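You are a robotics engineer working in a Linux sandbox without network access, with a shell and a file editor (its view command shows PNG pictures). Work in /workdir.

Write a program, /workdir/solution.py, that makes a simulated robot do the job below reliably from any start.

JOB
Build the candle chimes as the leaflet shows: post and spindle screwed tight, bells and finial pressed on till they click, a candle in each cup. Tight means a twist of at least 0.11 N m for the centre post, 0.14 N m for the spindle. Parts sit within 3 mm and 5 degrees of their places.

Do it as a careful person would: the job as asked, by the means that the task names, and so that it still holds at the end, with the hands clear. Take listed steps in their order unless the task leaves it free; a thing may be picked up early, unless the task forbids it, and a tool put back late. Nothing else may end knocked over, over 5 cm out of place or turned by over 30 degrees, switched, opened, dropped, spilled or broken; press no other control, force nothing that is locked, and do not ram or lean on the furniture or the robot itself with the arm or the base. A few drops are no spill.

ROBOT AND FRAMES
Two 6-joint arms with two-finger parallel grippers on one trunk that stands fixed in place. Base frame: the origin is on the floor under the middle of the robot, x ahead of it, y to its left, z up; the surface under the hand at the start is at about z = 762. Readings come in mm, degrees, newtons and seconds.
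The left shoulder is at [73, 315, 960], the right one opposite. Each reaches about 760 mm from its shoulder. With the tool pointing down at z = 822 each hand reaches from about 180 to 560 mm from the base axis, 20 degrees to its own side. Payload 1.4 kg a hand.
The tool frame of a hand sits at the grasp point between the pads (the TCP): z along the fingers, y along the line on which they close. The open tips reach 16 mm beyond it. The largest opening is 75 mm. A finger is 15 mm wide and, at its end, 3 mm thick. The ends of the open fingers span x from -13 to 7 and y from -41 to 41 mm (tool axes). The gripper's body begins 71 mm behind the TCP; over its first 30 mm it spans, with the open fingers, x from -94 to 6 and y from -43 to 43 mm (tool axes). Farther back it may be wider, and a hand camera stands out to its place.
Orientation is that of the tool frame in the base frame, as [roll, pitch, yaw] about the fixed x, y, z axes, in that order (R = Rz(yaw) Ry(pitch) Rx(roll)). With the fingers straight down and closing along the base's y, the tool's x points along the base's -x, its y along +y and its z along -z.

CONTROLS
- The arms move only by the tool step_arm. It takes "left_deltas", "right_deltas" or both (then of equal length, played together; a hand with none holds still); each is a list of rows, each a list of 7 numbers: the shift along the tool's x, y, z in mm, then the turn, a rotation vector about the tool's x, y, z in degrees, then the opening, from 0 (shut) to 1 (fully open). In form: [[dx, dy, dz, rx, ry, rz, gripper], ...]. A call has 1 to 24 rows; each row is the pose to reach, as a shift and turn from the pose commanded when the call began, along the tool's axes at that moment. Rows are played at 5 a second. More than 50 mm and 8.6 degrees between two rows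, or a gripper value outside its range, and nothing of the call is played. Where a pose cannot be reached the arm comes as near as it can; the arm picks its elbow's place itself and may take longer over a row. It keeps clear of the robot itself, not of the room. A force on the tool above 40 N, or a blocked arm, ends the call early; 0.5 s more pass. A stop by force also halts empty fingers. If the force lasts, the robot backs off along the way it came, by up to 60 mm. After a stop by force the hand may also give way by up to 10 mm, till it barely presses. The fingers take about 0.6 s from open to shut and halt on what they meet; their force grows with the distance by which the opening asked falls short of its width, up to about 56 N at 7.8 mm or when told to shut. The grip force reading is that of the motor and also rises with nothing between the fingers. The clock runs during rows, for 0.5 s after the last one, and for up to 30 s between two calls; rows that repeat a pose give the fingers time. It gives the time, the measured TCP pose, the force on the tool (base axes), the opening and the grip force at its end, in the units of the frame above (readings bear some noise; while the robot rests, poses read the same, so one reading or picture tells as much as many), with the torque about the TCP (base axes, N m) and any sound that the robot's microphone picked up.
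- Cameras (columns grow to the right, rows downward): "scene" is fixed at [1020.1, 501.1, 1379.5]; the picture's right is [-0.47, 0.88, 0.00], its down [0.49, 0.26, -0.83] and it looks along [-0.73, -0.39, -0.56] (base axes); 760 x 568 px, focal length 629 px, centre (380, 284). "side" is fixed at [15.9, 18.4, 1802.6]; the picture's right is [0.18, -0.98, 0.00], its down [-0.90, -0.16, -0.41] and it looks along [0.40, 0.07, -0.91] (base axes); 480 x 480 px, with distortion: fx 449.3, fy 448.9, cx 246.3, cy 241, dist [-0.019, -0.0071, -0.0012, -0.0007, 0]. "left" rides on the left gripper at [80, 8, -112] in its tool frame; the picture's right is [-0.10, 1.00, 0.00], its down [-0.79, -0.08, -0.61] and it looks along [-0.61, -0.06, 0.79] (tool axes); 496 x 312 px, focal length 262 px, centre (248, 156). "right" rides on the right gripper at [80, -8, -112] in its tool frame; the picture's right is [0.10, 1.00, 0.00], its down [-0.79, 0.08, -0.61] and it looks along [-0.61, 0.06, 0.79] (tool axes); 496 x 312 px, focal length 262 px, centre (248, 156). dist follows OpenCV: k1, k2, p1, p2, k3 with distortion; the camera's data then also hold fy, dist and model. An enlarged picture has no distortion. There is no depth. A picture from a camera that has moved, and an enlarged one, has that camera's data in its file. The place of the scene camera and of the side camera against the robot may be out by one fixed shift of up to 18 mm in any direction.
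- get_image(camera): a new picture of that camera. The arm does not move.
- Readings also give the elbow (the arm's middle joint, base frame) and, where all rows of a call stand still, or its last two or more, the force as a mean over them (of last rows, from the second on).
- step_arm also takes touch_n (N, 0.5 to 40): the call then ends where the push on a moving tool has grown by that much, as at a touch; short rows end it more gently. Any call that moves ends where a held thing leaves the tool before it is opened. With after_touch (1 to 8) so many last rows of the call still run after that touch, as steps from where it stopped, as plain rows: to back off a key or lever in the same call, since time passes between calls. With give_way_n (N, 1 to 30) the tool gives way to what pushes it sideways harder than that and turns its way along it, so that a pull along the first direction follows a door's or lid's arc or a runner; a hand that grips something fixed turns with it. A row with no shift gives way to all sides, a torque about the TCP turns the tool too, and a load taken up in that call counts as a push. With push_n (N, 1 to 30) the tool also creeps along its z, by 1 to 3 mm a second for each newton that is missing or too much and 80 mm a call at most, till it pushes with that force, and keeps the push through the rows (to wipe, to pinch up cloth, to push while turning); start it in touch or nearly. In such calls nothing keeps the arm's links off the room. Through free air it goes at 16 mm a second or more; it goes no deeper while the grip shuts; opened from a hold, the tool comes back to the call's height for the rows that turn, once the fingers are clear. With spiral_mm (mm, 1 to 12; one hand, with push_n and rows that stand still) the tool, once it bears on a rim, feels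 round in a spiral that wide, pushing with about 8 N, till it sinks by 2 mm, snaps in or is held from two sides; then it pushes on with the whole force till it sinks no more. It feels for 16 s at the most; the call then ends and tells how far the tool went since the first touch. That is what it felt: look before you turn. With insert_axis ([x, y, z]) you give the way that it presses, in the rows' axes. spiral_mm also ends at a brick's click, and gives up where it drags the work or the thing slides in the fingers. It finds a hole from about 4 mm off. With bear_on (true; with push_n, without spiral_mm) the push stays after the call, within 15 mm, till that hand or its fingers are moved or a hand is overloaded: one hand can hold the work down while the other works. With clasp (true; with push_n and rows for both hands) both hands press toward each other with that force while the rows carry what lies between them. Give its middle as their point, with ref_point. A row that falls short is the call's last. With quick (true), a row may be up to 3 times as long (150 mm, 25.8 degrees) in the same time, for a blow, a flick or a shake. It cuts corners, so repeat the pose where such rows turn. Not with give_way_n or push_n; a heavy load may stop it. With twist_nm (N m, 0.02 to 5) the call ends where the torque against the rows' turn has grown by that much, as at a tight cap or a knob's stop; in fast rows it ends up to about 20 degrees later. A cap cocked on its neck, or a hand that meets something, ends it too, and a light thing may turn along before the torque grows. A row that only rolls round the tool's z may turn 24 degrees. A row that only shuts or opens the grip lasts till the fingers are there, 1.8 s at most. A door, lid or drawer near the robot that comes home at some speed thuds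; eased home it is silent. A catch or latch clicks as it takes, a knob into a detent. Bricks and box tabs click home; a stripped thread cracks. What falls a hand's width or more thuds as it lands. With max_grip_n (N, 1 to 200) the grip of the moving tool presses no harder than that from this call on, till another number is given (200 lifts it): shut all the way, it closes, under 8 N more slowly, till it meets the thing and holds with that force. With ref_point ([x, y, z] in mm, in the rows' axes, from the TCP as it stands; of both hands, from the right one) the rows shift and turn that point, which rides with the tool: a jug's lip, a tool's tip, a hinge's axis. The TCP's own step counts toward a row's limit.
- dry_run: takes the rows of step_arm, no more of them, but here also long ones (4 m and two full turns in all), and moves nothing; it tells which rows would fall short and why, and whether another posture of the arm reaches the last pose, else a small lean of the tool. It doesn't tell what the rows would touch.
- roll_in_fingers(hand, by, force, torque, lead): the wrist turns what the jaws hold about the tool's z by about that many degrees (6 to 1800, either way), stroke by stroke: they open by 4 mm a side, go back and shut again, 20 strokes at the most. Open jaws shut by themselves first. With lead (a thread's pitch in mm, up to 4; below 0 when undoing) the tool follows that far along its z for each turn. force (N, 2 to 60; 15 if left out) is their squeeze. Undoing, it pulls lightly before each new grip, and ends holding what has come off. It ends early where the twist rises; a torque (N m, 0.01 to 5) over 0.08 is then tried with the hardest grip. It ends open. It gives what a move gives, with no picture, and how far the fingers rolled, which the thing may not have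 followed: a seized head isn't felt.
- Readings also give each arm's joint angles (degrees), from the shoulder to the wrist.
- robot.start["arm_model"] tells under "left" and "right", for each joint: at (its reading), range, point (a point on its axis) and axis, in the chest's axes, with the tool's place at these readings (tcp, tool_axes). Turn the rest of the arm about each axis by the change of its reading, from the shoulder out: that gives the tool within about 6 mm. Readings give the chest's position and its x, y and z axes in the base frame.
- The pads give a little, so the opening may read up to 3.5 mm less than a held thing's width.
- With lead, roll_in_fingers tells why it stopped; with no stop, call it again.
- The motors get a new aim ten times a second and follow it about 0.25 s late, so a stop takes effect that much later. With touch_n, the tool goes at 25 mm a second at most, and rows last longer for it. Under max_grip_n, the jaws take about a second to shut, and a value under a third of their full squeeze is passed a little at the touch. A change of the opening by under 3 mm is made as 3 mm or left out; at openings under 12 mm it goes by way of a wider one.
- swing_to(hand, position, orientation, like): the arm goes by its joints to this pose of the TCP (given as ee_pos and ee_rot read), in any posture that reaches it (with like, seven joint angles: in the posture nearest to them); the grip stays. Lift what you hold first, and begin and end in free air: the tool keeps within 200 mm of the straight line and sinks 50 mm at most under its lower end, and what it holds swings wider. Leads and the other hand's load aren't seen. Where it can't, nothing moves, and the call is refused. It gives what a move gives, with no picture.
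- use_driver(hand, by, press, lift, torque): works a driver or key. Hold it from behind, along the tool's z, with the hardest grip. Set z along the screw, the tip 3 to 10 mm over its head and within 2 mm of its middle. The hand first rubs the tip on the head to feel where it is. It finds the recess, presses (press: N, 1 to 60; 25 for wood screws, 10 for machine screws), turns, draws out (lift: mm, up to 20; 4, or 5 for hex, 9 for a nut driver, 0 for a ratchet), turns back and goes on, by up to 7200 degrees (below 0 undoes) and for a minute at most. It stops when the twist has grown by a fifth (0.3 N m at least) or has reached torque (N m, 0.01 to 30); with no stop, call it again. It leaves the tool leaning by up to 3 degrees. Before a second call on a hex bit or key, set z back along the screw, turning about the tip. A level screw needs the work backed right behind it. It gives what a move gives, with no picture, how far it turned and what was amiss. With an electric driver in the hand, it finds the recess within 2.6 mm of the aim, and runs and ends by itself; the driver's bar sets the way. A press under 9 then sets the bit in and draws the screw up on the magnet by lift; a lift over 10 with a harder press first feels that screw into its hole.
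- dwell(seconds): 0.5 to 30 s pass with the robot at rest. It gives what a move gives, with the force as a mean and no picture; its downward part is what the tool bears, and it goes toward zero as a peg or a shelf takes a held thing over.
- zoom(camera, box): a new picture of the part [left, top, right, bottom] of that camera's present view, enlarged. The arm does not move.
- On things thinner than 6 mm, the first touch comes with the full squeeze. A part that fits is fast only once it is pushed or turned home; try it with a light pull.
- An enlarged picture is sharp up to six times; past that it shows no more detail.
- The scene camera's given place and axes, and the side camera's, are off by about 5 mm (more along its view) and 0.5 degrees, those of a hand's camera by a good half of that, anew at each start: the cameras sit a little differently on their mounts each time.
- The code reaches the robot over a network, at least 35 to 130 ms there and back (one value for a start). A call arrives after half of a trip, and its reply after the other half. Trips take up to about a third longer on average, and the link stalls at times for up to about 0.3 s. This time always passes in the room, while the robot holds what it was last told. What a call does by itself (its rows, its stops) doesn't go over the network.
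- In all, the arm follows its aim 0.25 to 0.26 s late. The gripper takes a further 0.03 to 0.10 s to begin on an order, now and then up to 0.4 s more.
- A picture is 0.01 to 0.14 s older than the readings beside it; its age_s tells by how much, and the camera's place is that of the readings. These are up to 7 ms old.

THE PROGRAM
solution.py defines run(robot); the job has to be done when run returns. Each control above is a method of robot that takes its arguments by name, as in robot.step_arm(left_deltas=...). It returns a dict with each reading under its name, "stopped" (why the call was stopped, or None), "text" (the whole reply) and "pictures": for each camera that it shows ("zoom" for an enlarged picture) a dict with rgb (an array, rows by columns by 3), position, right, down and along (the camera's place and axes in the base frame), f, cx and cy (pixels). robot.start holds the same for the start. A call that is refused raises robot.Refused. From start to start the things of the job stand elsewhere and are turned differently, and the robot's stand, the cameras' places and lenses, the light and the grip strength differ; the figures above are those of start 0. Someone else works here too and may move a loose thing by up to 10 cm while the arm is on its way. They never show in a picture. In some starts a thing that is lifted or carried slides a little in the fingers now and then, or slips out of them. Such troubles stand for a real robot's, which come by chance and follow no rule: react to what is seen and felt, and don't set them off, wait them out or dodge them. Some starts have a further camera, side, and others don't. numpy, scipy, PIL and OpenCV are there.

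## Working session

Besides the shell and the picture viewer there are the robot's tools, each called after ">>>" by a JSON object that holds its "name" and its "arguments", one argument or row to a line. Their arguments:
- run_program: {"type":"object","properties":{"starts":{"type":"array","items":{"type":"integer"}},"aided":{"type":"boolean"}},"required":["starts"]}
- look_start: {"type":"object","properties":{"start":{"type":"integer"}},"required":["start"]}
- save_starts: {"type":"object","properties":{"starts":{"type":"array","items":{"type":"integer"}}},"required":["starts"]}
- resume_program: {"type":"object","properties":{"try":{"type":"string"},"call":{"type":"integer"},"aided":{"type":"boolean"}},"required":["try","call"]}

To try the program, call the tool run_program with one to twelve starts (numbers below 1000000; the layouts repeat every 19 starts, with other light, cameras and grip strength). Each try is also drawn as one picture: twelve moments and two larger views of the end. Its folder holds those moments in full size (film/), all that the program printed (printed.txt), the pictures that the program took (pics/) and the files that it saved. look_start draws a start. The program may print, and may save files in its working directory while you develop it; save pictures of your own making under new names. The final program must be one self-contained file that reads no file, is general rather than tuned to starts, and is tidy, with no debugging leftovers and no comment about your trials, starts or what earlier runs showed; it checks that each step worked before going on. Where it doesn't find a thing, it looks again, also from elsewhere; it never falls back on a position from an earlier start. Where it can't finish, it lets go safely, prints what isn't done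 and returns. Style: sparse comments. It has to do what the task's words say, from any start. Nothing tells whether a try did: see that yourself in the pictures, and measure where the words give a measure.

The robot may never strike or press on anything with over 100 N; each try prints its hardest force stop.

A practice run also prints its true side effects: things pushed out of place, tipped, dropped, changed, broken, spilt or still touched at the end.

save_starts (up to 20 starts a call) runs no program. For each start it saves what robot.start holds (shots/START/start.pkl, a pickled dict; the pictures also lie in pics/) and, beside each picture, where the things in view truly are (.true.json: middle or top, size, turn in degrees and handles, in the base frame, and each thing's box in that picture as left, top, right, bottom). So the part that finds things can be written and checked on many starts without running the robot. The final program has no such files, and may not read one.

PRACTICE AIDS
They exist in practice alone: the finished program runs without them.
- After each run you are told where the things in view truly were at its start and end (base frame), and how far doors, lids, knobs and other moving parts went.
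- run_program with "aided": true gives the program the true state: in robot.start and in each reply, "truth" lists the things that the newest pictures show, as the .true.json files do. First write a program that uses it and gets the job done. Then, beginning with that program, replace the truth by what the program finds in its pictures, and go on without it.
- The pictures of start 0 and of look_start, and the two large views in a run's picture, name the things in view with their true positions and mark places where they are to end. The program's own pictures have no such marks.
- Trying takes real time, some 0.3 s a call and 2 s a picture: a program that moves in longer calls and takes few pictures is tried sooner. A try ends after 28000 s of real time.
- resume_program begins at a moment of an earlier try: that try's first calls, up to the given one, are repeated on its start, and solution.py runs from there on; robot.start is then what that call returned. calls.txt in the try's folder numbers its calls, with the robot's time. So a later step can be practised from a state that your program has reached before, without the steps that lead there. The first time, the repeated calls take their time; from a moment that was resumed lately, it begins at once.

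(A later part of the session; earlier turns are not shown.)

```bash
cd /workdir && cat src/job.py exp/common.py exp/x3.py exp/x4.py dev.py
```

```text
PAD = np.array([-1.5, 0.0, 7.5])
FINGER_EDGE = np.array([[5.9, 0, 16], [-6.7, 0, 16], [7, 0, -13.4]])

Grip = collections.namedtuple("Grip", "width lowest force leans step")
GRIPS = dict(post=Grip(20.5, 69.0, 25, (0, 15, 30, 45), 45), candle=Grip(12.4, 58.0, 12, (0, 15, 30, 45, 60), 20),
             arm=Grip(18.0, 2.5, 25, (0, -12, 15, 30, 42), 180), bell=Grip(14.0, 16.8, 50, (0, -12, 15, 30, 45), 20),
             wheel=Grip(16.0, 61.0, 25, (0, 15, 30, 45, 55), 20), spindle=Grip(21.0, 1.0, 30, (0, -12, 45, 60, 75), 45),
             finial=Grip(18.0, 1.0, 50, (0, 20, 40), 20))
AXIS_HEIGHT = dict(spindle=10.4, finial=8.6)
LYING_LEANS = (68, 78, 90, 105, -35, -45)


def grip_on(name, yaw, pitch, beyond=np.inf):
    """The tool's pose in the frame of a part; its fingers reach no farther than beyond past the part's axis."""
    R = tool_rot(yaw, pitch)
    edge = (FINGER_EDGE - PAD) @ R.T
    back = max(0.0, edge[:, 0].max() - beyond)
    return pose(UP * (GRIPS[name].lowest - edge[:, 2].min()) - R @ PAD - [back, 0, 0], R)


def grips_for(part):
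    grip = GRIPS[part.name]
    if tilt(part.world()) < 45:
        return [(grip_on(part.name, yaw, pitch), pitch) for pitch in grip.leans for yaw in range(0, 360, grip.step)]
    down = pose(R=yaw_rot(heading(-part.world()[2, :3])))
    return [(down @ grip_on(part.name, 0 if pitch > 0 else 180, pitch, AXIS_HEIGHT[part.name] - 2), abs(pitch - 80))
            for pitch in LYING_LEANS]


def spun(T, yaws):
    return [T @ pose(R=yaw_rot(yaw)) for yaw in yaws]


class Job(Cell):
    def add(self, name, T, cov):
        self.things.append(self.belief.add(Node(T, None, self.shapes[name], name), cov))
        return self.things[-1]

    def part(self, name):
        return next(thing for thing in self.things if thing.name == name)

    def azimuth(self, arm, point):
        return heading(point - arm.mount[:3, 3])

    def room(self, arm, poses, opening, cloud, load=None, slack=5.0):
        """The least clearance and the least joint slack over these poses of the tool, or None if one is out of reach."""
        path = []
        for T in poses:
            path.append(arm.solve(T, slack))
            if path[-1] is None:
                return None
        return min(arm.clearance(q, opening, cloud, load) for q in path), min(map(arm.linkage.slack, path))

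    def viewpoint(self, arm, point, distance, yaw, pitch):
        R = tool_rot(self.azimuth(arm, point) + yaw, pitch)
        return pose(point - R @ (arm.camera.T[:3, 3] + distance * unit([-0.36, 0, 1])), R)

    def park(self, arm):
        goal = arm.solve(pose([250, 470 * arm.sign, 985], tool_rot(40 * arm.sign, 10)))
        if gap(arm.tool(), arm.tool(goal))[0] > 40:
            self.travel(arm, goal)

    def calibrate(self, arm, target):
        self.park(self.other(arm))
        cloud = self.cloud(arm)
        for yaw, pitch in ((0, 25), (-55, 5), (55, 5)):
            options = [self.viewpoint(arm, target.middle(), distance, yaw * k, pitch + more)
                       for k in (1, 0.5) for more in (0, 15, 30) for distance in (300, 350)]
            T = next((T for T in options if (self.room(arm, [T], arm.opening, cloud) or [0])[0] > 40), None)
            if T is not None:
                self.travel(arm, arm.solve(T), 35)
                self.look(arm.name, [target], self.things)

    def second_look(self, bodies, count=1):
        shares = {camera: min(self.seen_share(camera, body) for body in bodies) for camera in self.fixed}
        for camera in sorted(shares, key=shares.get)[::-1][:count]:
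            if shares[camera] > 0.2:
                self.look(camera, bodies)

    def rate(self, arm, T, rise, opening, cloud):
        """How good a pose of the tool is, with the way up from it; None if it is not possible."""
        q, above = arm.solve(T, 5), arm.solve(shifted(T, UP * rise), 4)
        if q is None or above is None:
            return None
        room = min(arm.clearance(p, opening, cloud, floor=-6) for p in (q, above))
        slack = min(map(arm.linkage.slack, (q, above)))
        if room < 0.5:
            return None
        return 12 * np.log(min(room, 15)) + 6 * np.log(min(slack, 25)) - 0.03 * abs(np.degrees(q[5])) - 0.1 * abs(np.degrees(q[4]) - 90)

    def choose(self, part, seats, rise):
        """The hand, the grip and the seat that leave the most room at both ends; None if there is none."""
        width, options = GRIPS[part.name].width, []
        for arm in self.arms:
            cloud, bare = self.cloud(arm, alone=True), self.cloud(arm, [part], alone=True)
            picks = {}
            for G, awkward in grips_for(part):
                score = self.rate(arm, part.world() @ G, 45, width + 22, cloud)
                if score is not None:
                    picks.setdefault(awkward if len(seats) > 4 else len(picks), []).append((score - 0.15 * abs(awkward), G))
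            for group in picks.values():
                here, G = max(group, key=lambda pick: pick[0])
                for seat in seats:
                    there = self.rate(arm, seat @ G, rise, width + 10, bare)
                    if there is not None:
                        options.append((here + there, arm, G, seat))
        return max(options, key=lambda option: option[0]) if options else None

    def pick(self, arm, part, G):
        grip = GRIPS[part.name]
        self.park(self.other(arm))
        self.jaws(arm, grip.width + 24)
        self.travel(arm, arm.solve(shifted(part.world() @ G, UP * 45)))
        self.look(arm.name, [part], self.things)
        self.second_look([part])
        self.line(arm, shifted(part.world() @ G, UP * 16), step=10, touch_n=18)
        self.look(arm.name, [part], self.things)
        self.line(arm, shifted(part.world() @ G, UP * 2), step=6, touch_n=18)
        self.look(arm.name, [part])
        self.settle(arm, part.world() @ G, 1.0, 3)
        self.jaws(arm, 0, rest=3, max_grip_n=grip.force)
        self.grasped(arm, part)
        self.line(arm, shifted(arm.tool(), UP * 42), step=8)
        self.look(arm.name, [part])

    def grasped(self, arm, part):
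        self.belief.hand_over(part, arm.hand)
        arm.held = part
        self.belief.loosen(part, doubt([0.8, 3, 0.8], [3, 1.5, 5]), arm.tool() @ pose(PAD))
        for z in (0, 20):
            point = apply(part.T, apply(inv(part.T), PAD) * UP + UP * z)
            M = (at_frame(arm.tool() @ pose(point)) @ self.belief.relative(part, arm.hand))[1:2]
            self.belief.measure(M, -point[1:2], [0.3])

    def aim(self, arm, seat):
        """The tool's pose that puts the held part's axis on that of the seat, with the least turn."""
        T = arm.held.world()
        R = rot(np.cross(T[:3, 2], seat[:3, 2])) @ T[:3, :3]
        return pose(seat[:3, 3], R) @ inv(arm.held.T)

    def offset(self, part, holder, local):
        return inv(holder.world() @ local) @ part.world()

    def note(self, *a):
        pass

    def hover(self, arm, holder, local, height):
        """Line the held part up at this height over its seat, which is at local in the holder's frame."""
        part = arm.held
        for attempt in range(6):
            self.look(arm.name, [part, holder], self.things)
            self.second_look([part, holder])
            off = self.offset(part, holder, local)
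            self.note("hover", part, holder, off)
            for _ in range(5):
                now = self.offset(part, holder, local)
                if np.hypot(*now[:2, 3]) < 0.7 and tilt(now) < 1.0 and -1.2 < now[2, 3] - height < 2.5:
                    break
                above = height + 0.25 * max(0.0, now[2, 3] - height - 4)
                self.line(arm, shifted(self.aim(arm, holder.world() @ local), UP * above), step=5, rest=0)
            if np.hypot(*off[:2, 3]) < 1.6 and tilt(off) < 1.6 and off[2, 3] < height + 5:
                break

    def sink(self, arm, holder, local):
        """Go down in short steps till the part is seated or something holds it up; gives the height that is left."""
        part = arm.held
        goal = self.offset(part, holder, local)[2, 3]
        while True:
            goal = max(goal - 3.0, -3.5)
            self.line(arm, shifted(self.aim(arm, holder.world() @ local), UP * goal), step=1.6, rest=0)
            height = self.offset(part, holder, local)[2, 3]
            if goal == -3.5 or height - goal > 5.5:
                return height

    def enter(self, arm, holder, local, depth):
        part = arm.held
        for attempt in range(9):
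            aside = shifted(local, level(137.5 * attempt) * 0.55 * np.sqrt(max(0, attempt - 1)))
            self.hover(arm, holder, aside, depth + 3.5)
            self.sink(arm, holder, aside)
            self.look(arm.name, [part, holder])
            self.second_look([part, holder])
            off = self.offset(part, holder, local)
            self.note("sunk", part, holder, off)
            if off[2, 3] < min(depth / 2, 4.0):
                return
            self.line(arm, shifted(arm.tool(), UP * (depth + 4 - off[2, 3])), step=3, rest=0)
        raise Trouble(f"the {part.name} would not go on")

    def bear(self, arm, newtons, home):
        """Push straight down on the held part; the joints stay near home, their angles before the push."""
        point = apply(arm.held.world(), UP * GRIPS[arm.held.name].lowest)
        goal = 0.3 * home + 0.7 * arm.q + arm.bend(point, newtons)
        return self.command(arm, list(np.linspace(arm.aimed, goal, 5)[1:]) + [goal])

    def release(self, arm, holder, cov, rise=40):
        part = arm.held
        self.belief.hand_over(part, holder)
        arm.held = None
        self.jaws(arm, GRIPS[part.name].width + 16, rest=3)
        self.belief.loosen(part, cov)
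        if rise:
            self.line(arm, shifted(arm.tool(), UP * rise), step=10)

    def arc(self, arm, part, pitch):
        """The widest range of headings through which the open hand can turn about an upright part."""
        cloud, width = self.cloud(arm, alone=True), GRIPS[part.name].width
        middle, runs = self.azimuth(arm, part.middle()), [[]]
        for yaw in middle + np.arange(-104, 105, 8):
            q = arm.solve(pose(part.world()[:3, 3]) @ grip_on(part.name, yaw, pitch), 7)
            if q is not None and arm.clearance(q, width + 18, cloud) > 3.5:
                runs[-1].append(yaw)
            else:
                runs.append([])
        return max(runs, key=len)

    def swing(self, arm, part, angle, turn=8.0, **options):
        """Turn the tool about the part's axis by the angle; gives how far it went."""
        start, axis = arm.tool(), part.world()[:3, 3]
        steps = np.linspace(0, angle, int(abs(angle) / turn) + 2)[1:]
        path = [arm.solve(turned_about(start, axis, UP * np.radians(a)), -4) for a in steps]
        self.play(arm, list(itertools.takewhile(lambda q: q is not None, path)), **options)
        return wrap(heading(arm.tool()[:3, 1]) - heading(start[:3, 1]) - angle / 2) + angle / 2
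def truth_init(s):
    seen=set(); s.truth=s.robot.start['truth']
    for o in s.truth:
        n=_NAMES.get(o['name'])
        if n is None or (n,*o['centre']) in seen: continue
        seen.add((n,*o['centre']))
        if n in('spindle','finial'):
            yaw=o['yaw']
            R=yaw_rot(yaw)@rot([0,np.radians(95 if n=='finial' else 90),0]); T=pose(np.array([*o['centre'][:2],TABLE+(10.4 if n=='spindle' else 9.2)])-R[:,2]*(40 if n=='spindle' else 20.5),R)
            t=s.add(n,T,doubt([3,3,.5],[3,3,10]))
            if n=='spindle':
                best=[]
                for yaw in range(0,360,15):
                    R=yaw_rot(yaw)@rot([0,np.pi/2,0]); t.T=pose(np.array([*o['centre'][:2],TABLE+10.4])-R[:,2]*40,R); T=t.T
                    sv=s.belief.save(); sc=0
                    for c in s.fixed:
                        tr=_reg(s.belief,s.frames[c],t,s.bodies()); sc+=tr.support() if tr else 0; s.belief.restore(sv)
                    best.append((sc,yaw,T))
                t.T=max(best,key=lambda b:b[0])[2]
        else: s.add(n,pose([*o['centre'][:2],o['foot_top_z'][0]],yaw_rot(o['yaw'])),doubt([2,2,.15],[.15,.15,2]))
        if n=='base':
            for c in s.fixed: s.match(s.frames[c],s.things[-1])
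def spins(T,step=20): return [T@pose(R=yaw_rot(a)) for a in range(0,360,step)]
def hover(s,arm,seat,rise,refs,ahead=12):
    part=arm.held
    s.travel(arm,arm.solve(shifted(seat()@inv(part.T),UP*(rise+ahead))))
    for k in range(3):
        s.look(arm.name,[part,*refs]); s.second_look([part,*refs])
        T=shifted(s.aim(arm,seat()),UP*rise); off=inv(seat())@part.world()
        say('HOVER off',off[:3,3],'tilt %.1f'%tilt(off),'sd',np.sqrt(np.diag(s.belief.spread(part,refs[0],pose(part.world()[:3,3]))))[:3]); tell(s,[part.name,refs[0].name])
        if k and np.hypot(*off[:2,3])<1 and tilt(off)<1: break
        s.settle(arm,T,.6)
SPEC=dict(post=('base',26.,7.2),candle=('base',10.,17.5),arm=('post',115.2,21.8),spindle=('post',133.,4.),bell=('arm',8.,9.),wheel=('spindle',8.,22.),finial=('wheel',79.2,9.8))
def _note(s,tag,part,holder,off):
    say(tag,'off',off[:3,3],'tilt %.1f'%tilt(off),'sd',np.sqrt(np.diag(s.belief.spread(part,holder,pose(part.world()[:3,3]))))[:3]); tell(s,[part.name,holder.name] if part.name not in('candle',) else [])
Job.note=_note
def shot(s,*bodies):
    s.second_look(list(bodies))
def fetch(s,part,holder,locals_,rise):
    c=s.choose(part,[holder.world()@L for L in locals_],rise+8)
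    if c is None: raise Trouble('no grip')
    _,arm,G,seat=c; local=inv(holder.world())@seat
    say('CHOSEN',part.name,arm.name,'pitch %.0f'%(180-tilt(G)),np.degrees(arm.solve(part.world()@G)),np.degrees(arm.solve(seat@G)))
    s.pick(arm,part,G); tell(s,[part.name] if part.name!='candle' else [])
    return arm,local
def put(s,part,holder,xy,yaws):
    _,z,depth=SPEC[part.name]; over=dict(wheel=72,bell=18.4).get(part.name,depth)
    arm,local=fetch(s,part,holder,spun(pose([*xy,z]),yaws),over+7)
    s.travel(arm,arm.solve(shifted(holder.world()@local@inv(part.T),UP*(over+18))))
    checkpoint(s,'hover%d'%s.things.index(part))
    s.enter(arm,holder,local,depth)
    return arm,local
def done(s,arm,part,holder,local):
    s.release(arm,holder,doubt([1,1,2],[2,2,3]))
    s.look(arm.name,[part,holder]); s.second_look([part,holder]); s.note('DONE',part,holder,inv(holder.world()@local)@part.world())
def stroke(s,arm,part,angle):
    went=s.swing(arm,part,-angle,twist_nm=.18,rest=0)
    return went
def screw(s,arm,part,holder,local):
    base=s.part('base'); grip=GRIPS[part.name]
    pitch=180-tilt(arm.held.T)
    arc=s.arc(arm,part,pitch)
    went=s.swing(arm,part,-40,twist_nm=.2); say('went',went)
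    s.release(arm,holder,doubt([.5,.5,1],[1,1,3]))
    s.belief.tie(part,holder,local,[.2,.2,1,.5,.5,np.inf])
    s.look(arm.name,[part,holder]); s.note('caught',part,holder,inv(holder.world()@local)@part.world())
    opts=[(len(s.arc(a,part,p))-abs(p)/12,a,p) for a in s.arms for p in grip.leans]; say('ARCS',[(a.name[0],p,round(8*v)) for v,a,p in opts])
    _,arm,pitch=max(opts,key=lambda o:o[0]); arc=s.arc(arm,part,pitch)
    s.park(s.other(arm)); s.jaws(arm,grip.width+20,rest=0)
    at=lambda yaw:pose(part.world()[:3,3])@grip_on(part.name,yaw,pitch)
    mid=arc[len(arc)//2]
    s.travel(arm,arm.solve(shifted(at(mid),UP*45))); s.look(arm.name,[part,holder]); s.line(arm,shifted(at(mid),UP*3),step=10,touch_n=10); s.look(arm.name,[part,holder])
    checkpoint(s,'screw'+part.name)
    total=0
    for k in range(16):
        now=heading(arm.tool()[:3,1])-90
        back=wrap(arc[-1]-now-90)+90
        s.swing(arm,part,back,rest=0)
        s.look(arm.name,[part,base]); s.note('back',part,holder,inv(holder.world()@local)@part.world())
        s.settle(arm,at(arc[-1]),1.0,3)
        s.jaws(arm,0,rest=2,max_grip_n=25)
        went=s.swing(arm,part,max(-170,arc[0]-arc[-1]),twist_nm=.18); total+=went; say('went %.0f total %.0f'%(went,total))
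        s.belief.loosen(part,doubt([0,0,.5],[0,0,20])); s.belief.loosen(base,doubt([1,1,0],[0,0,2]))
        if s.reply['stopped']:
            s.jaws(arm,0,rest=2,max_grip_n=200); s.line(arm,shifted(arm.tool(),-UP*10),step=4)
            for j in range(10):
                s.swing(arm,part,-3,turn=1.5,rest=2)
                if arm.torque[2]>.45: break
            tell(s,['base']); tight=arm.torque[2]>.45
            s.swing(arm,part,3,turn=1.5,rest=2)
            s.relax(arm)
            if tight: s.jaws(arm,grip.width+20); break
        s.jaws(arm,grip.width+20,rest=2)
    s.line(arm,shifted(arm.tool(),UP*45),step=10)
    s.look(arm.name,[part,base]); s.second_look([part,base]); s.note('SCREWED',part,holder,inv(holder.world()@local)@part.world())
def press(s,arm,part,holder,local):
    for k in range(8):
        s.line(arm,shifted(arm.tool(),-UP*5),step=2.5,rest=2)
        s.second_look([part,holder]); tell(s,[part.name,'base'])
        if 'click' in s.reply['text'] or arm.force[2]>28: say(s.reply['text'][-300:]); break
def step(s,k):
    base,post,bar,spindle,wheel,finial=[s.part(n) for n in('base','post','arm','spindle','wheel','finial')]
    any_=range(0,360,20)
    if k==0:
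        for c in s.fixed: s.look(c,[base],s.things)
        for arm in s.arms[::-1]: s.calibrate(arm,base)
    if k==1:
        arm,local=put(s,post,base,(0,0),any_); screw(s,arm,post,base,local)
    if 2<=k<=5:
        c=[t for t in s.things if t.name=='candle'][k-2]
        cups=sorted([level(45+90*i)*55.4 for i in range(4)],key=lambda p:apply(base.world(),p)@[1,-1,0])[::-1]
        arm,local=put(s,c,base,cups[k-2][:2],any_); done(s,arm,c,base,local)
    if k==6:
        y=heading(base.world()[:3,0])-heading(post.world()[:3,0])
        arm,local=put(s,bar,post,(0,0),[y+90*i for i in range(4)]); done(s,arm,bar,post,local)
    if k==7:
        arm,local=put(s,spindle,post,(0,0),any_); screw(s,arm,spindle,post,local)
    if k in(8,9):
        b=[t for t in s.things if t.name=='bell'][k-8]
        arm,local=put(s,b,bar,(58.2*(2*k-17),0),any_); press(s,arm,b,bar,local); done(s,arm,b,bar,local)
    if k==10:
        arm,local=put(s,wheel,spindle,(0,0),any_); done(s,arm,wheel,spindle,local)
    if k==11:
        arm,local=put(s,finial,wheel,(0,0),any_); press(s,arm,finial,wheel,local); done(s,arm,finial,wheel,local)
def run(robot):
    import traceback
    s=Job(robot); truth_init(s)
    try:
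        for k in range(12):
            say('STEP',k); step(s,k); checkpoint(s,'s%d'%k)
    except Exception: say(traceback.format_exc())
def press(s,arm,part,holder,local):
    home=arm.q
    for f in range(4,41,4):
        stop=s.bear(arm,f,home); say('eff',arm.effort(part.world()[:3,3]),'e',np.degrees(arm.aimed-arm.q),key='=')
        s.call('zoom',camera='scene',box=[0,0,760,568]); tell(s,[part.name])
        if 'click' in s.reply['text'] or stop: break
    for f in (f*.6,f*.3,0): s.bear(arm,f,home)
def run(robot):
    import traceback
    s=Job(robot); truth_init(s)
    base,post,bar,spindle,wheel,finial=[s.part(n) for n in('base','post','arm','spindle','wheel','finial')]; any_=range(0,360,20)
    step(s,0)
    a=s.arms[0]; say(robot.dry_run(left_deltas=[[0,0,0,0,0,0,1],[0,0,600,0,0,0,1]])); say(robot.dry_run(left_deltas=[[0,0,10,0,0,0,1]])); _N[0]+=2
    for b,h,xy in [(s.part('bell'),bar,(58.2,0)),(finial,wheel,(0,0))]:
        try:
            arm,local=put(s,b,h,xy,any_); press(s,arm,b,h,local); done(s,arm,b,h,local)
        except Exception: say(traceback.format_exc())
import pickle as _pk, sys as _sys, types as _ty, os as _os, time as _time
np.set_printoptions(suppress=True,linewidth=200,precision=1)
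_LOG=open('log.txt','w')
_OPEN=[None]
def say(*a,key=None):
    if key is None or key!=_OPEN[0]: print(file=_LOG); key and print(key,end=' ',file=_LOG)
    _OPEN[0]=key; print(*a,end=' ',file=_LOG,flush=True)
_DUMP=open('calls.pkl','wb'); _N=[0]; _TRUTH={}; _PIC=[0]
def _short(a): return ' '.join(('%s=%s'%(k[:6],v) if not k.endswith('deltas') else '%s%d %.1fmm %.1fd g%.0f'%(k[0].upper(),len(v),np.linalg.norm(v[-1][:3]),np.linalg.norm(v[-1][3:6]),75*v[-1][6])) for k,v in a.items() if k not in('box','insert_axis') and v is not None)
_call=Cell.call
def _c(s,name,**a):
    r=_call(s,name,**a); _N[0]+=1
    if 'truth' in r: s.truth=r['truth']
    if name not in('zoom','get_image'): _pk.dump((_N[0],name,a,{k:v for k,v in r.items() if k not in('pictures','truth')}),_DUMP); _DUMP.flush()
    if name in('zoom','get_image'): _PIC[0]+=1
    else:
        h=[x for x in s.arms if x.name+'_deltas' in a or a.get('hand')==x.name]
        x=h[0] if h else s.arms[1]
        std={'stops so far','time_s','stopped','text','pictures','truth','chest position','chest axes'}
        extra={k:v for k,v in r.items() if k not in std and not k.startswith('stopped') and not k.startswith(('left_','right_')) and 'joints allow' not in k}
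        say('  #%d t%.0f %s > %.1f %.1f %.1f F%.0f,%.0f,%.0f M%.2f op%.1f sq%.0f %s %s'%(_N[0],r['time_s'],_short(a),*x.tool()[:3,3],*x.force,x.torque[2],x.opening,x.squeeze,(r['stopped'] or '').replace('stopped in ','').replace(' hand)',')')[:70],extra or ''))
    return r
Cell.call=_c
_reg=register; _SEEN=[]
def register(belief,view,body,bodies):
    before=inv(view.camera.world())@body.world(); t=_reg(belief,view,body,bodies)
    if not hasattr(view,'im'):
        view.im=np.ascontiguousarray(view.rgb[...,::-1]).copy(); view.n=_N[0]; view.k=0
    if t is not None:
        uv=view.pixels(apply(body.world(),t.local))[0]
        for p,k,o in zip(uv,t.agreement(),t.outer):
            c=((0,255,0) if o else (255,255,0)) if k>.4 else ((0,0,255) if o else (255,0,255))
            cv2.circle(view.im,tuple(np.round(p*8).astype(int)),6,c,-1,cv2.LINE_AA,3)
        d=gap(before,inv(view.camera.world())@body.world())
        view.k+=1; cv2.putText(view.im,'%s %.2f s%.1f'%(body.name,t.support(),t.surprise),(2,11*view.k),0,.38,(255,0,0))
        say('%s %.0f%s/%.1f'%(body.name[:4],100*t.support(),'!%.0f'%t.surprise if t.surprise>3 else '',d[0]),key='   @%d %s:'%(view.n,view.camera.name))
    cv2.imwrite('v%04d_%s.jpg'%(view.n,view.camera.name),view.im,[1,90])
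    return t
_NAMES={'chime base':'base','centre post':'post','bell arm':'arm','vane wheel':'wheel','spindle':'spindle','flame finial':'finial','bell':'bell','chime candle':'candle','candle rack':'rack','leaflet':'leaflet'}
def tell(s,names=None):
    for o in getattr(s,'truth',None) or []:
        n=_NAMES.get(o['name'])
        if n and (names is None or n in names): say('%s %d,%d,%d y%d t%d f%d;'%(n,*o['centre'],o['yaw'],o['tilt'],o['foot_top_z'][0]),key='    TRUE')
_mod=_ty.ModuleType('devmod'); _sys.modules['devmod']=_mod
def checkpoint(s,tag):
    for k,v in list(globals().items()):
        if isinstance(v,type) and v.__module__ in(__name__,'builtins','devmod') and v.__qualname__==k and k[0]!='_':
            try: v.__module__='devmod'; setattr(_mod,k,v)
            except TypeError: pass
    r,rep=s.robot,s.reply; s.robot=None; s.reply={k:v for k,v in rep.items() if k not in('pictures',)}
    _pk.dump((_N[0],s),open('ck_%s.pkl'%tag,'wb')); s.robot,s.reply=r,rep; say('CHECKPOINT',tag,'call',_N[0])
def resume(robot,path):
    for k,v in list(globals().items()):
        if isinstance(v,type): setattr(_mod,k,v)
    _N[0],s=_pk.load(open(path,'rb')); s.robot=robot; s.shapes=make_shapes()
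    for b in s.things: b.shape=s.shapes[b.name]
    if 'left_ee_pos' in robot.start:
        for a in s.arms: a.read(robot.start)
    return s
```

>>> {"name": "run_program", "arguments": {
  "starts": [4,7,12,16],
  "aided": true
}}

```text
start 4: the program ran to its end; ended at 135 s after 111 calls; force stops 0; side effects: none; picture: runs/013_start4/film.png
truly, at the start (base frame, mm): chime base middle [303.0, 36.0, 779.0], turned -99.0 degrees; chime candle middle [453.0, 273.0, 818.0], turned -90.0 degrees; chime candle middle [453.0, 228.0, 818.0], turned -90.0 degrees; chime candle middle [453.0, 183.0, 818.0], turned -90.0 degrees; chime candle middle [453.0, 138.0, 818.0], turned -90.0 degrees; bell arm middle [268.0, -178.0, 775.0], turned 147.0 degrees; vane wheel middle [273.0, -310.0, 806.0], turned -86.0 degrees; centre post middle [490.0, -121.0, 830.0], turned -93.0 degrees; spindle middle [458.0, -40.0, 773.0], turned 125.0 degrees; bell middle [363.0, 233.0, 777.0], turned -156.0 degrees; bell middle [482.0, 64.0, 777.0], turned -26.0 degrees; flame finial middle [239.0, 181.0, 771.0], turned 54.0 degrees; leaflet middle [646.0, -168.0, 895.0], turned -83.0 degrees; candle rack middle [453.0, 206.0, 775.0], turned -90.0 degrees
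truly, at the end (base frame, mm): chime base middle [303.0, 36.0, 779.0], turned -99.0 degrees; chime candle middle [453.0, 273.0, 818.0], turned -90.0 degrees; chime candle middle [453.0, 228.0, 818.0], turned -90.0 degrees; chime candle middle [453.0, 183.0, 818.0], turned -90.0 degrees; chime candle middle [453.0, 138.0, 818.0], turned -90.0 degrees; bell arm middle [268.0, -179.0, 775.0], turned 147.0 degrees; vane wheel middle [274.0, -311.0, 806.0], turned -85.0 degrees; centre post middle [490.0, -121.0, 830.0], turned -93.0 degrees; spindle middle [458.0, -40.0, 773.0], turned 125.0 degrees; bell middle [219.0, -147.0, 784.0], turned -173.0 degrees; bell middle [482.0, 64.0, 777.0], turned -26.0 degrees; flame finial middle [273.0, -311.0, 862.0], turned 114.0 degrees; leaflet middle [646.0, -168.0, 895.0], turned -83.0 degrees; tea light box middle [30.0, -720.0, 757.0], turned 178.0 degrees

start 7: the program ran to its end; ended at 298 s after 321 calls; force stops 0; side effects: ch wheel is still touched; ch finial is still touched; picture: runs/013_start7/film.png
truly, at the start (base frame, mm): chime base middle [383.0, -45.0, 779.0], turned -5.0 degrees; chime candle middle [577.0, 272.0, 818.0], turned -91.0 degrees; chime candle middle [576.0, 227.0, 818.0], turned -91.0 degrees; chime candle middle [575.0, 182.0, 818.0], turned -91.0 degrees; chime candle middle [575.0, 137.0, 818.0], turned -91.0 degrees; bell arm middle [546.0, -56.0, 775.0], turned -110.0 degrees; vane wheel middle [461.0, -310.0, 806.0], turned -136.0 degrees; centre post middle [500.0, -190.0, 830.0], turned -93.0 degrees; spindle middle [333.0, -175.0, 773.0], turned -52.0 degrees; bell middle [451.0, 284.0, 777.0], turned 46.0 degrees; bell middle [387.0, 134.0, 777.0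], turned 99.0 degrees; flame finial middle [391.0, 305.0, 771.0], turned 49.0 degrees; leaflet middle [730.0, -131.0, 895.0], turned -84.0 degrees; flapjack middle [573.0, 694.0, 779.0], turned -170.0 degrees
truly, at the end (base frame, mm): chime base middle [383.0, -45.0, 779.0], turned -5.0 degrees; chime candle middle [577.0, 272.0, 818.0], turned -91.0 degrees; chime candle middle [576.0, 227.0, 818.0], turned -91.0 degrees; chime candle middle [575.0, 182.0, 818.0], turned -91.0 degrees; chime candle middle [575.0, 137.0, 818.0], turned -91.0 degrees; bell arm middle [544.0, -57.0, 775.0], turned -111.0 degrees; vane wheel middle [448.0, -304.0, 806.0], turned -134.0 degrees; centre post middle [500.0, -190.0, 830.0], turned -93.0 degrees; spindle middle [333.0, -175.0, 773.0], turned -52.0 degrees; bell middle [523.0, -111.0, 785.0], turned 12.0 degrees; bell middle [387.0, 134.0, 777.0], turned 99.0 degrees; flame finial middle [448.0, -303.0, 867.0], turned 42.0 degrees; leaflet middle [730.0, -131.0, 895.0], turned -84.0 degrees; travel candle middle [70.0, -620.0, 758.0], turned -168.0 degrees; tea light box middle [80.0, -720.0, 757.0], turned 178.0 degrees; votive box middle [-35.0, -620.0, 761.0], turned 176.0 degrees

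start 12: the program ran to its end; ended at 152 s after 124 calls; force stops 0; side effects: none; picture: runs/013_start12/film.png
truly, at the start (base frame, mm): chime base middle [415.0, -23.0, 779.0], turned 168.0 degrees; chime candle middle [448.0, 330.0, 818.0], turned -112.0 degrees; chime candle middle [430.0, 288.0, 818.0], turned -112.0 degrees; chime candle middle [413.0, 247.0, 818.0], turned -112.0 degrees; chime candle middle [396.0, 205.0, 818.0], turned -112.0 degrees; bell arm middle [295.0, -145.0, 775.0], turned -90.0 degrees; vane wheel middle [318.0, -309.0, 806.0], turned -8.0 degrees; centre post middle [520.0, -188.0, 830.0], turned -91.0 degrees; spindle middle [473.0, -301.0, 773.0], turned 60.0 degrees; bell middle [316.0, 157.0, 777.0], turned -70.0 degrees; bell middle [558.0, 181.0, 777.0], turned 99.0 degrees; flame finial middle [226.0, 365.0, 771.0], turned -52.0 degrees; candle rack middle [422.0, 268.0, 775.0], turned -112.0 degrees; flapjack middle [523.0, 694.0, 779.0], turned -171.0 degrees; flapjack middle [556.0, 700.0, 779.0], turned -171.0 degrees; leaflet middle [669.0, -126.0, 895.0], turned -86.0 degrees
truly, at the end (base frame, mm): chime base middle [415.0, -23.0, 779.0], turned 168.0 degrees; chime candle middle [448.0, 330.0, 818.0], turned -112.0 degrees; chime candle middle [430.0, 288.0, 818.0], turned -112.0 degrees; chime candle middle [413.0, 247.0, 818.0], turned -112.0 degrees; chime candle middle [396.0, 205.0, 818.0], turned -112.0 degrees; bell arm middle [295.0, -145.0, 775.0], turned -91.0 degrees; vane wheel middle [319.0, -309.0, 806.0], turned -8.0 degrees; centre post middle [520.0, -188.0, 830.0], turned -91.0 degrees; spindle middle [473.0, -301.0, 773.0], turned 60.0 degrees; bell middle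 [294.0, -203.0, 784.0], turned -111.0 degrees; bell middle [558.0, 181.0, 777.0], turned 99.0 degrees; flame finial middle [319.0, -309.0, 862.0], turned 106.0 degrees; travel candle middle [20.0, -620.0, 758.0], turned -168.0 degrees; leaflet middle [669.0, -126.0, 895.0], turned -86.0 degrees

start 16: the program ran to its end; ended at 140 s after 118 calls; force stops 0; side effects: none; picture: runs/013_start16/film.png
truly, at the start (base frame, mm): chime base middle [455.0, 27.0, 779.0], turned 92.0 degrees; chime candle middle [491.0, 434.0, 818.0], turned -75.0 degrees; chime candle middle [502.0, 391.0, 818.0], turned -75.0 degrees; chime candle middle [513.0, 347.0, 818.0], turned -75.0 degrees; chime candle middle [525.0, 304.0, 818.0], turned -75.0 degrees; bell arm middle [302.0, -181.0, 775.0], turned 71.0 degrees; vane wheel middle [461.0, -255.0, 806.0], turned 177.0 degrees; centre post middle [513.0, -132.0, 830.0], turned -88.0 degrees; spindle middle [349.0, 166.0, 773.0], turned -138.0 degrees; bell middle [262.0, 211.0, 777.0], turned -38.0 degrees; bell middle [419.0, 404.0, 777.0], turned -142.0 degrees; flame finial middle [475.0, 210.0, 771.0], turned -68.0 degrees; candle rack middle [508.0, 369.0, 775.0], turned -75.0 degrees
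truly, at the end (base frame, mm): chime base middle [455.0, 27.0, 779.0], turned 92.0 degrees; chime candle middle [491.0, 434.0, 818.0], turned -75.0 degrees; chime candle middle [502.0, 391.0, 818.0], turned -75.0 degrees; chime candle middle [513.0, 347.0, 818.0], turned -75.0 degrees; chime candle middle [525.0, 304.0, 818.0], turned -75.0 degrees; bell arm middle [302.0, -183.0, 775.0], turned 71.0 degrees; vane wheel middle [465.0, -259.0, 806.0], turned 178.0 degrees; centre post middle [513.0, -132.0, 830.0], turned -88.0 degrees; spindle middle [349.0, 166.0, 773.0], turned -138.0 degrees; bell middle [321.0, -128.0, 784.0], turned -70.0 degrees; bell middle [419.0, 404.0, 777.0], turned -142.0 degrees; flame finial middle [465.0, -259.0, 862.0], turned 122.0 degrees; travel candle middle [70.0, -520.0, 758.0], turned -168.0 degrees; tea light box middle [80.0, -620.0, 757.0], turned 178.0 degrees; votive box middle [-35.0, -520.0, 761.0], turned 176.0 degrees; leaflet middle [722.0, 59.0, 895.0], turned -77.0 degrees
```

```bash
cd /workdir && cut -c1-230 runs/013_start4/log.txt | sed -n 1,220p
```

```text
   @0 scene: base 83/3.4 
   @0 side: base 83/6.8 
   @1 scene: base 89/7.8 cand 91/2.2 cand 91/1.0 
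   @2 side: base 83/2.7 arm 93/1.4 bell 69/0.6 fini 95/0.7 
  #3 t6 R10 122.7mm 59.4d g75 > 243.9 -35.2 924.4 F0,1,0 M-0.03 op75.1 sq0   
   @4 right: fing 92/1.4 fing 85/0.5 base 86/12.1 cand 92/1.0 cand 94/0.1 cand 94/0.3 spin 57/0.6 bell 71/0.6 bell 79/0.7 fini 90/0.3 
  #5 t10 R10 92.2mm 61.2d g75 > 265.0 44.3 948.6 F-3,-6,-3 M0.00 op75.1 sq0   
   @6 right: fing 93/0.2 base 91/3.5 
  #7 t15 R21 63.6mm 110.2d g75 > 305.7 -1.2 946.1 F2,1,0 M-0.01 op75.1 sq0   
   @8 right: fing 92/0.1 fing 93/0.0 base 90/0.7 
  #9 t21 R23 475.4mm 149.7d g75 > 250.1 -469.6 983.9 F1,-1,-0 M0.02 op75.1 sq0   
  #10 t24 L13 397.5mm 53.8d g75 > 234.2 100.1 924.2 F1,1,0 M-0.01 op75.1 sq0   
   @11 left: fing 93/3.9 fing 88/0.7 base 84/6.5 cand 86/0.3 arm 65/1.0 whee 73/2.0 post 88/0.7 spin 80/0.8 bell 65/0.4 
  #12 t27 L10 77.9mm 59.0d g75 > 300.5 72.7 951.4 F-2,1,0 M0.05 op75.1 sq0   
   @13 left: fing 96/0.1 base 90/2.5 
  #14 t32 L21 57.9mm 110.4d g75 > 269.0 23.6 950.1 F-1,2,-0 M0.02 op75.1 sq0   
   @15 left: fing 97/0.1 base 88/1.4 
{'stopped': None, 'text': 'left hand would fall short: row 2 (row 2: joint 2 at its end (1 is at the shoulder); short by 27.0 mm and 0.0 degrees; no clear posture reaches the last pose from here)', 'left hand would fall short': 'r
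{'stopped': None, 'text': 'every row is in reach', 'every row is in reach': '', 'truth': [{'name': 'chime base', 'centre': [303.0, 36.0, 779.0], 'size': [156.0, 156.0, 34.0], 'yaw': -99.0, 'tilt': 0, 'foot_top_z': [762.0, 796.0]},
CHOSEN bell left pitch 15 [ 11.   19.7 126.2  23.8  77.6 -44.6] [69.5 48.2 76.3 40.9 87.3 -4. ] 
  #18 t35 L1 0.0mm 0.0d g38 > 269.8 22.8 950.1 F0,0,0 M-0.01 op38.0 sq0   
  #19 t38 L11 257.1mm 65.3d g38 > 361.3 236.9 839.9 F2,-0,-0 M0.06 op38.0 sq0   
   @20 left: bell 84/1.4 
   @21 scene: bell 74/0.5 
  #22 t40 L4 33.2mm 0.6d g38 touch_=18 > 361.1 237.1 810.6 F-0,-0,1 M-0.01 op38.0 sq0   
   @23 left: fing 83/0.1 fing 84/0.2 bell 88/0.8 
  #24 t42 L4 13.4mm 0.3d g38 touch_=18 > 361.7 237.6 797.0 F1,-1,-1 M0.04 op38.0 sq0   
   @25 left: fing 85/0.1 fing 83/0.1 bell 87/0.3 
  #26 t43 L2 1.6mm 0.2d g38 > 361.6 237.0 795.8 F1,-0,1 M-0.04 op38.0 sq0   
  #27 t45 L3 0.0mm 0.0d g0 max_gr=50 > 360.8 237.5 795.1 F0,-0,1 M0.03 op12.8 sq41   
  #28 t47 L7 46.2mm 0.3d g0 > 360.2 237.6 836.1 F0,-0,-2 M-0.01 op12.8 sq41   
   @29 left: fing 45/0.1 fing 59/0.1 bell 88/0.3 
    TRUE bell 362,234,818 y-155 t1 f802; bell 482,64,777 y-26 t0 f762; 
  #30 t51 L14 402.7mm 17.3d g0 > 217.3 -141.8 840.0 F-2,2,-1 M-0.03 op12.8 sq41   
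CHECKPOINT hover9 call 30 
   @31 left: fing 47/0.1 fing 55/0.1 arm 87/3.1 bell 76/0.2 
   @32 scene: arm 86/0.7 bell 75/0.4 
hover off [-2.  -1.9 34.6] tilt 0.0 sd [0.3 0.4 0.4] 
    TRUE arm 268,-178,775 y147 t0 f762; bell 221,-144,819 y-172 t1 f804; bell 482,64,777 y-26 t0 f762; 
  #33 t53 L4 18.5mm 0.5d g0 > 218.7 -145.1 821.2 F2,-4,-0 M-0.01 op12.8 sq41   
  #34 t54 L2 4.7mm 0.1d g0 > 217.7 -142.9 815.3 F0,0,0 M-0.02 op12.8 sq42   
   @35 left: fing 47/0.1 fing 62/0.1 arm 86/0.5 bell 77/0.0 
   @36 scene: arm 84/0.1 bell 73/0.1 
hover off [-0.6 -0.2 12.1] tilt 0.2 sd [0.2 0.3 0.3] 
    TRUE arm 268,-178,775 y147 t0 f762; bell 220,-146,797 y-172 t1 f781; bell 482,64,777 y-26 t0 f762; 
  #37 t55 L2 3.5mm 0.2d g0 > 217.0 -143.7 812.7 F-1,3,1 M-0.04 op12.8 sq42   
  #38 t56 L3 3.3mm 0.1d g0 > 217.5 -143.0 809.4 F0,0,0 M0.01 op12.8 sq41   
  #39 t57 L2 3.2mm 0.1d g0 > 217.2 -142.9 805.7 F-0,-0,-0 M-0.01 op12.8 sq42   
  #40 t58 L2 2.7mm 0.1d g0 > 217.2 -143.4 803.9 F0,-2,2 M-0.03 op12.8 sq41   
  #41 t60 L3 3.3mm 0.1d g0 > 217.5 -143.5 803.5 F-2,3,2 M0.01 op12.8 sq42   
  #42 t61 L3 2.2mm 0.2d g0 > 217.6 -143.8 804.0 F2,-4,3 M0.00 op12.8 sq41   
   @43 left: fing 41/0.1 fing 68/0.1 arm 83/0.4 bell 79/0.0 
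   @44 scene: arm 78/0.1 bell 79/0.4 
sunk off [0.3 0.5 0.7] tilt 0.3 sd [0.2 0.3 0.3] 
    TRUE arm 267,-178,775 y147 t1 f762; bell 219,-147,785 y-172 t1 f770; bell 482,64,777 y-26 t0 f762; 
  #45 t63 L5 9.9mm 2.1d g0 > 217.4 -142.8 803.5 F-1,1,4 M-0.02 op12.8 sq41   
= eff [ 1.1 -2.9 -3.6  0.8  0.3 -0. ] e [-0.   1.4  0.5  0.7 -0.1 -0. ] 
    TRUE bell 219,-147,785 y-172 t1 f770; bell 482,64,777 y-26 t0 f762; 
  #47 t64 L5 17.2mm 2.6d g0 > 217.1 -142.2 802.8 F-1,2,7 M0.00 op12.8 sq41   
= eff [-0.1  0.1 -7.8 -0.  -0.   0. ] e [ 0.   2.5  1.4  1.  -0.   0. ] 
    TRUE bell 219,-147,785 y-172 t1 f770; bell 482,64,777 y-26 t0 f762; 
  #49 t66 L5 17.0mm 2.6d g0 > 216.4 -141.9 801.8 F0,0,12 M-0.01 op12.8 sq41   
= eff [  0.    0.9 -11.7  -0.2   0.   -0. ] e [-0.1  3.7  2.2  1.4 -0.2  0. ] 
    TRUE bell 219,-147,785 y-172 t1 f770; bell 482,64,777 y-26 t0 f762; 
  #51 t68 L5 16.8mm 2.6d g0 > 216.3 -141.5 800.5 F-0,1,15 M0.03 op12.8 sq41  {'heard': 'snap'} 
= eff [ -0.7   1.9 -15.6  -0.5  -0.2   0. ] e [ 0.   4.9  3.   1.8 -0.1  0.1] 
    TRUE bell 219,-147,784 y-172 t1 f769; bell 482,64,777 y-26 t0 f762; 
  #53 t69 L5 16.6mm 2.5d g0 > 215.2 -141.4 799.8 F1,-3,20 M0.02 op12.8 sq42   
= eff [  0.2   0.7 -19.5  -0.2   0.   -0. ] e [-0.1  6.3  3.6  2.2 -0.2  0. ] 
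    TRUE bell 219,-147,784 y-173 t1 f769; bell 482,64,777 y-26 t0 f762; 
  #55 t71 L5 16.2mm 2.5d g0 > 216.2 -141.0 799.5 F0,1,20 M-0.02 op12.8 sq42  {'left hand out of reach, approached as far as the arm can': "row 2 (row 2: the arm would meet the robot's body; short by 5.0 mm and 1.0 degrees)"} 
  #56 t72 L5 0.0mm 0.0d g0 touch_=0.5 > 217.6 -145.4 803.5 F1,-1,-1 M0.01 op12.8 sq42 row 2 (left): the force on the tool changed by as much as was asked; t  
  #57 t73 L5 0.0mm 0.0d g0 touch_=0.5 > 217.2 -142.6 803.5 F-1,1,-1 M-0.01 op12.8 sq41 row 2 (left): the force on the tool changed by as much as was asked; t  
  #58 t74 L5 0.0mm 0.0d g0 touch_=0.5 > 216.7 -142.3 803.2 F-0,-1,0 M0.00 op12.8 sq41 row 2 (left): the force on the tool changed by as much as was asked; t  
  #59 t74 L5 0.0mm 0.0d g0 touch_=0.5 > 216.7 -143.1 803.7 F2,-6,-1 M0.00 op12.8 sq41 row 1 (left): the force on the tool changed by as much as was asked; t  
= eff [-0.  0. -0.  0. -0.  0.] e [0. 0. 0. 0. 0. 0.] 
    TRUE bell 219,-147,784 y-173 t1 f769; bell 482,64,777 y-26 t0 f762; 
  #61 t76 L5 59.7mm 9.0d g0 > 215.5 -142.0 800.6 F1,-2,15 M0.00 op12.8 sq42   
  #62 t78 L5 27.6mm 4.4d g0 > 216.3 -142.7 801.9 F1,-3,9 M-0.04 op12.8 sq42   
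  #63 t79 L5 31.0mm 4.8d g0 > 217.1 -143.2 803.3 F1,-5,1 M0.01 op12.8 sq42   
  #64 t81 L3 0.0mm 0.0d g30 > 217.2 -144.0 802.6 F-0,-1,0 M-0.01 op29.9 sq0   
  #65 t82 L6 43.9mm 0.7d g30 > 217.9 -145.1 839.8 F0,-0,-0 M0.01 op29.9 sq0   
   @66 left: fing 87/0.0 fing 81/0.0 arm 85/1.0 bell 79/1.1 
   @67 scene: arm 68/0.2 bell 81/0.5 
DONE off [-0.1  0.5 -0.8] tilt 0.8 sd [0.3 0.4 0.4] 
    TRUE arm 268,-179,775 y147 t0 f762; bell 219,-147,784 y-173 t0 f769; bell 482,64,777 y-26 t0 f762; 
CHOSEN finial left pitch 68 [  7.1  25.7 137.1  31.3  64.5  58. ] [ 71.8  50.3  87.4 -25.5  94.4   1.8] 
  #68 t84 L1 0.0mm 0.0d g42 > 217.0 -144.7 839.8 F0,-0,-1 M0.00 op41.8 sq0   
  #69 t90 L22 318.8mm 131.9d g42 > 235.3 174.1 823.1 F1,1,-1 M-0.01 op41.8 sq0   
   @70 left: fing 83/0.1 fing 95/0.0 fini 81/4.6 
   @71 side: fini 88/0.1 
  #72 t92 L4 33.4mm 1.2d g42 touch_=18 > 233.8 173.8 793.5 F1,-0,1 M0.03 op41.8 sq0   
   @73 left: fing 79/0.1 fing 93/0.0 fini 87/0.9 
  #74 t94 L3 12.8mm 0.3d g42 touch_=18 > 235.4 173.6 781.9 F-1,-0,3 M-0.03 op41.8 sq0   
   @75 left: fing 68/0.1 fing 91/0.0 fini 85/1.0 
  #76 t95 L2 1.2mm 0.3d g42 > 234.8 173.5 781.3 F0,-1,1 M0.03 op41.8 sq0   
  #77 t96 L2 1.0mm 0.2d g42 > 235.1 174.7 781.1 F-1,-0,-0 M0.06 op41.8 sq0   
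  #78 t97 L2 0.6mm 0.2d g42 > 235.2 174.7 781.1 F-2,-1,0 M0.06 op41.8 sq0   
  #79 t98 L3 0.0mm 0.0d g0 max_gr=50 > 234.3 175.6 781.2 F-1,0,1 M0.02 op17.7 sq47   
  #80 t100 L7 39.6mm 0.4d g0 > 234.7 176.0 818.4 F0,0,-1 M0.02 op17.7 sq47   
   @81 left: fing 61/0.0 fing 68/0.0 fini 59/0.5 
    TRUE finial 240,183,808 y58 t95 f797; 
  #82 t107 L24 451.9mm 138.0d g0 > 248.1 -249.2 969.9 F-1,3,-1 M0.00 op17.7 sq47   
  #83 t109 L6 105.1mm 3.6d g0 > 269.8 -303.0 885.5 F-1,2,1 M0.05 op17.7 sq48   
CHECKPOINT hover11 call 83 
   @84 left: fing 76/0.0 fing 71/0.0 whee 66/4.7 fini 53/0.1 
hover off [ 0.4 -0.1 28.1] tilt 0.5 sd [0.5 1.1 0.3] 
    TRUE wheel 273,-310,806 y-86 t0 f762; finial 272,-309,889 y115 t1 f869; 
  #85 t110 L3 10.2mm 0.6d g0 > 269.6 -305.6 874.0 F-1,-0,1 M0.01 op17.7 sq47   
  #86 t111 L2 5.2mm 0.6d g0 > 269.0 -303.9 868.7 F-1,-0,0 M0.03 op17.7 sq48   
  #87 t112 L1 1.7mm 0.4d g0 > 269.5 -303.1 867.0 F0,0,0 M0.05 op17.7 sq47   
  #88 t113 L1 0.5mm 0.3d g0 > 268.6 -302.0 865.9 F1,1,0 M-0.02 op17.7 sq47   
   @89 left: fing 77/0.0 fing 74/0.0 whee 67/0.3 fini 47/0.2 
   @90 side: whee 79/0.5 fini 76/0.4 
hover off [-0.6  0.4 12.5] tilt 0.2 sd [0.2 0.5 0.2] 
    TRUE wheel 273,-310,806 y-86 t0 f762; finial 273,-309,874 y115 t0 f853; 
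  #91 t114 L1 0.8mm 0.1d g0 > 269.4 -302.1 865.8 F-2,3,-1 M0.03 op17.7 sq48   
  #92 t115 L1 0.7mm 0.1d g0 > 268.4 -302.5 865.8 F0,2,1 M-0.03 op17.7 sq47   
  #93 t116 L2 2.9mm 0.4d g0 > 269.0 -303.7 865.5 F1,-0,0 M-0.02 op17.7 sq47   
  #94 t117 L4 4.4mm 0.2d g0 > 268.8 -303.6 860.5 F-0,1,0 M0.01 op17.7 sq47   
  #95 t118 L3 3.2mm 0.1d g0 > 268.5 -304.2 858.6 F-0,1,2 M0.00 op17.7 sq47   
  #96 t120 L4 3.9mm 0.1d g0 > 268.9 -304.0 854.6 F1,0,1 M0.03 op17.7 sq47   
  #97 t121 L3 3.2mm 0.0d g0 > 269.0 -303.4 853.2 F-0,0,3 M0.02 op17.7 sq47   
  #98 t122 L3 2.1mm 0.2d g0 > 269.9 -304.0 853.4 F-1,5,-1 M0.04 op17.7 sq47   
   @99 left: fing 78/0.0 fing 71/0.0 whee 70/0.7 fini 41/0.1 
   @100 side: whee 54/0.7 fini 86/0.4 
sunk off [1.3 0.2 0.3] tilt 0.6 sd [0.2 0.4 0.2] 
    TRUE wheel 273,-310,806 y-86 t0 f762; finial 274,-310,862 y115 t1 f841; 
  #101 t124 L5 39.8mm 6.4d g0 > 268.7 -303.5 851.9 F-1,1,4 M0.01 op17.7 sq47   
= eff [-0.   0.6 -3.9 -0.1 -0.  -0. ] e [-0.   1.7  1.2  4.7 -0.2 -0. ] 
    TRUE finial 274,-310,862 y115 t0 f841; 
  #103 t126 L5 50.2mm 8.1d g0 > 269.4 -308.4 860.4 F1,-0,0 M0.03 op17.7 sq47 row 5 (left): the arm was blocked; the commanded pose is now the measu  
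= eff [-0.  0. -0.  0.  0.  0.] e [0. 0. 0. 0. 0. 0.] 
    TRUE finial 275,-314,868 y115 t2 f847; 
  #105 t128 L5 63.3mm 10.2d g0 > 267.7 -304.2 851.5 F0,-2,4 M0.03 op17.7 sq47   
  #106 t130 L5 23.8mm 3.7d g0 > 267.8 -304.5 852.5 F0,-1,2 M0.03 op17.7 sq47   
  #107 t131 L5 30.8mm 4.8d g0 > 268.3 -304.8 853.4 F-1,1,0 M-0.01 op17.7 sq47   
  #108 t133 L3 0.0mm 0.0d g34 > 268.0 -303.8 851.9 F1,-1,1 M0.02 op33.6 sq0   
  #109 t135 L6 42.1mm 0.5d g34 > 266.1 -298.8 877.2 F0,0,-1 M0.02 op33.6 sq0   
   @110 left: fing 90/0.0 fing 96/0.0 whee 60/2.0 fini 80/0.8 
   @111 side: whee 34/0.2 fini 83/0.3 
DONE off [ 1.9 -0.3  0.3] tilt 0.4 sd [0.2 0.5 0.2] 
    TRUE wheel 274,-311,806 y-85 t0 f762; finial 273,-311,862 y114 t0 f841; 
```

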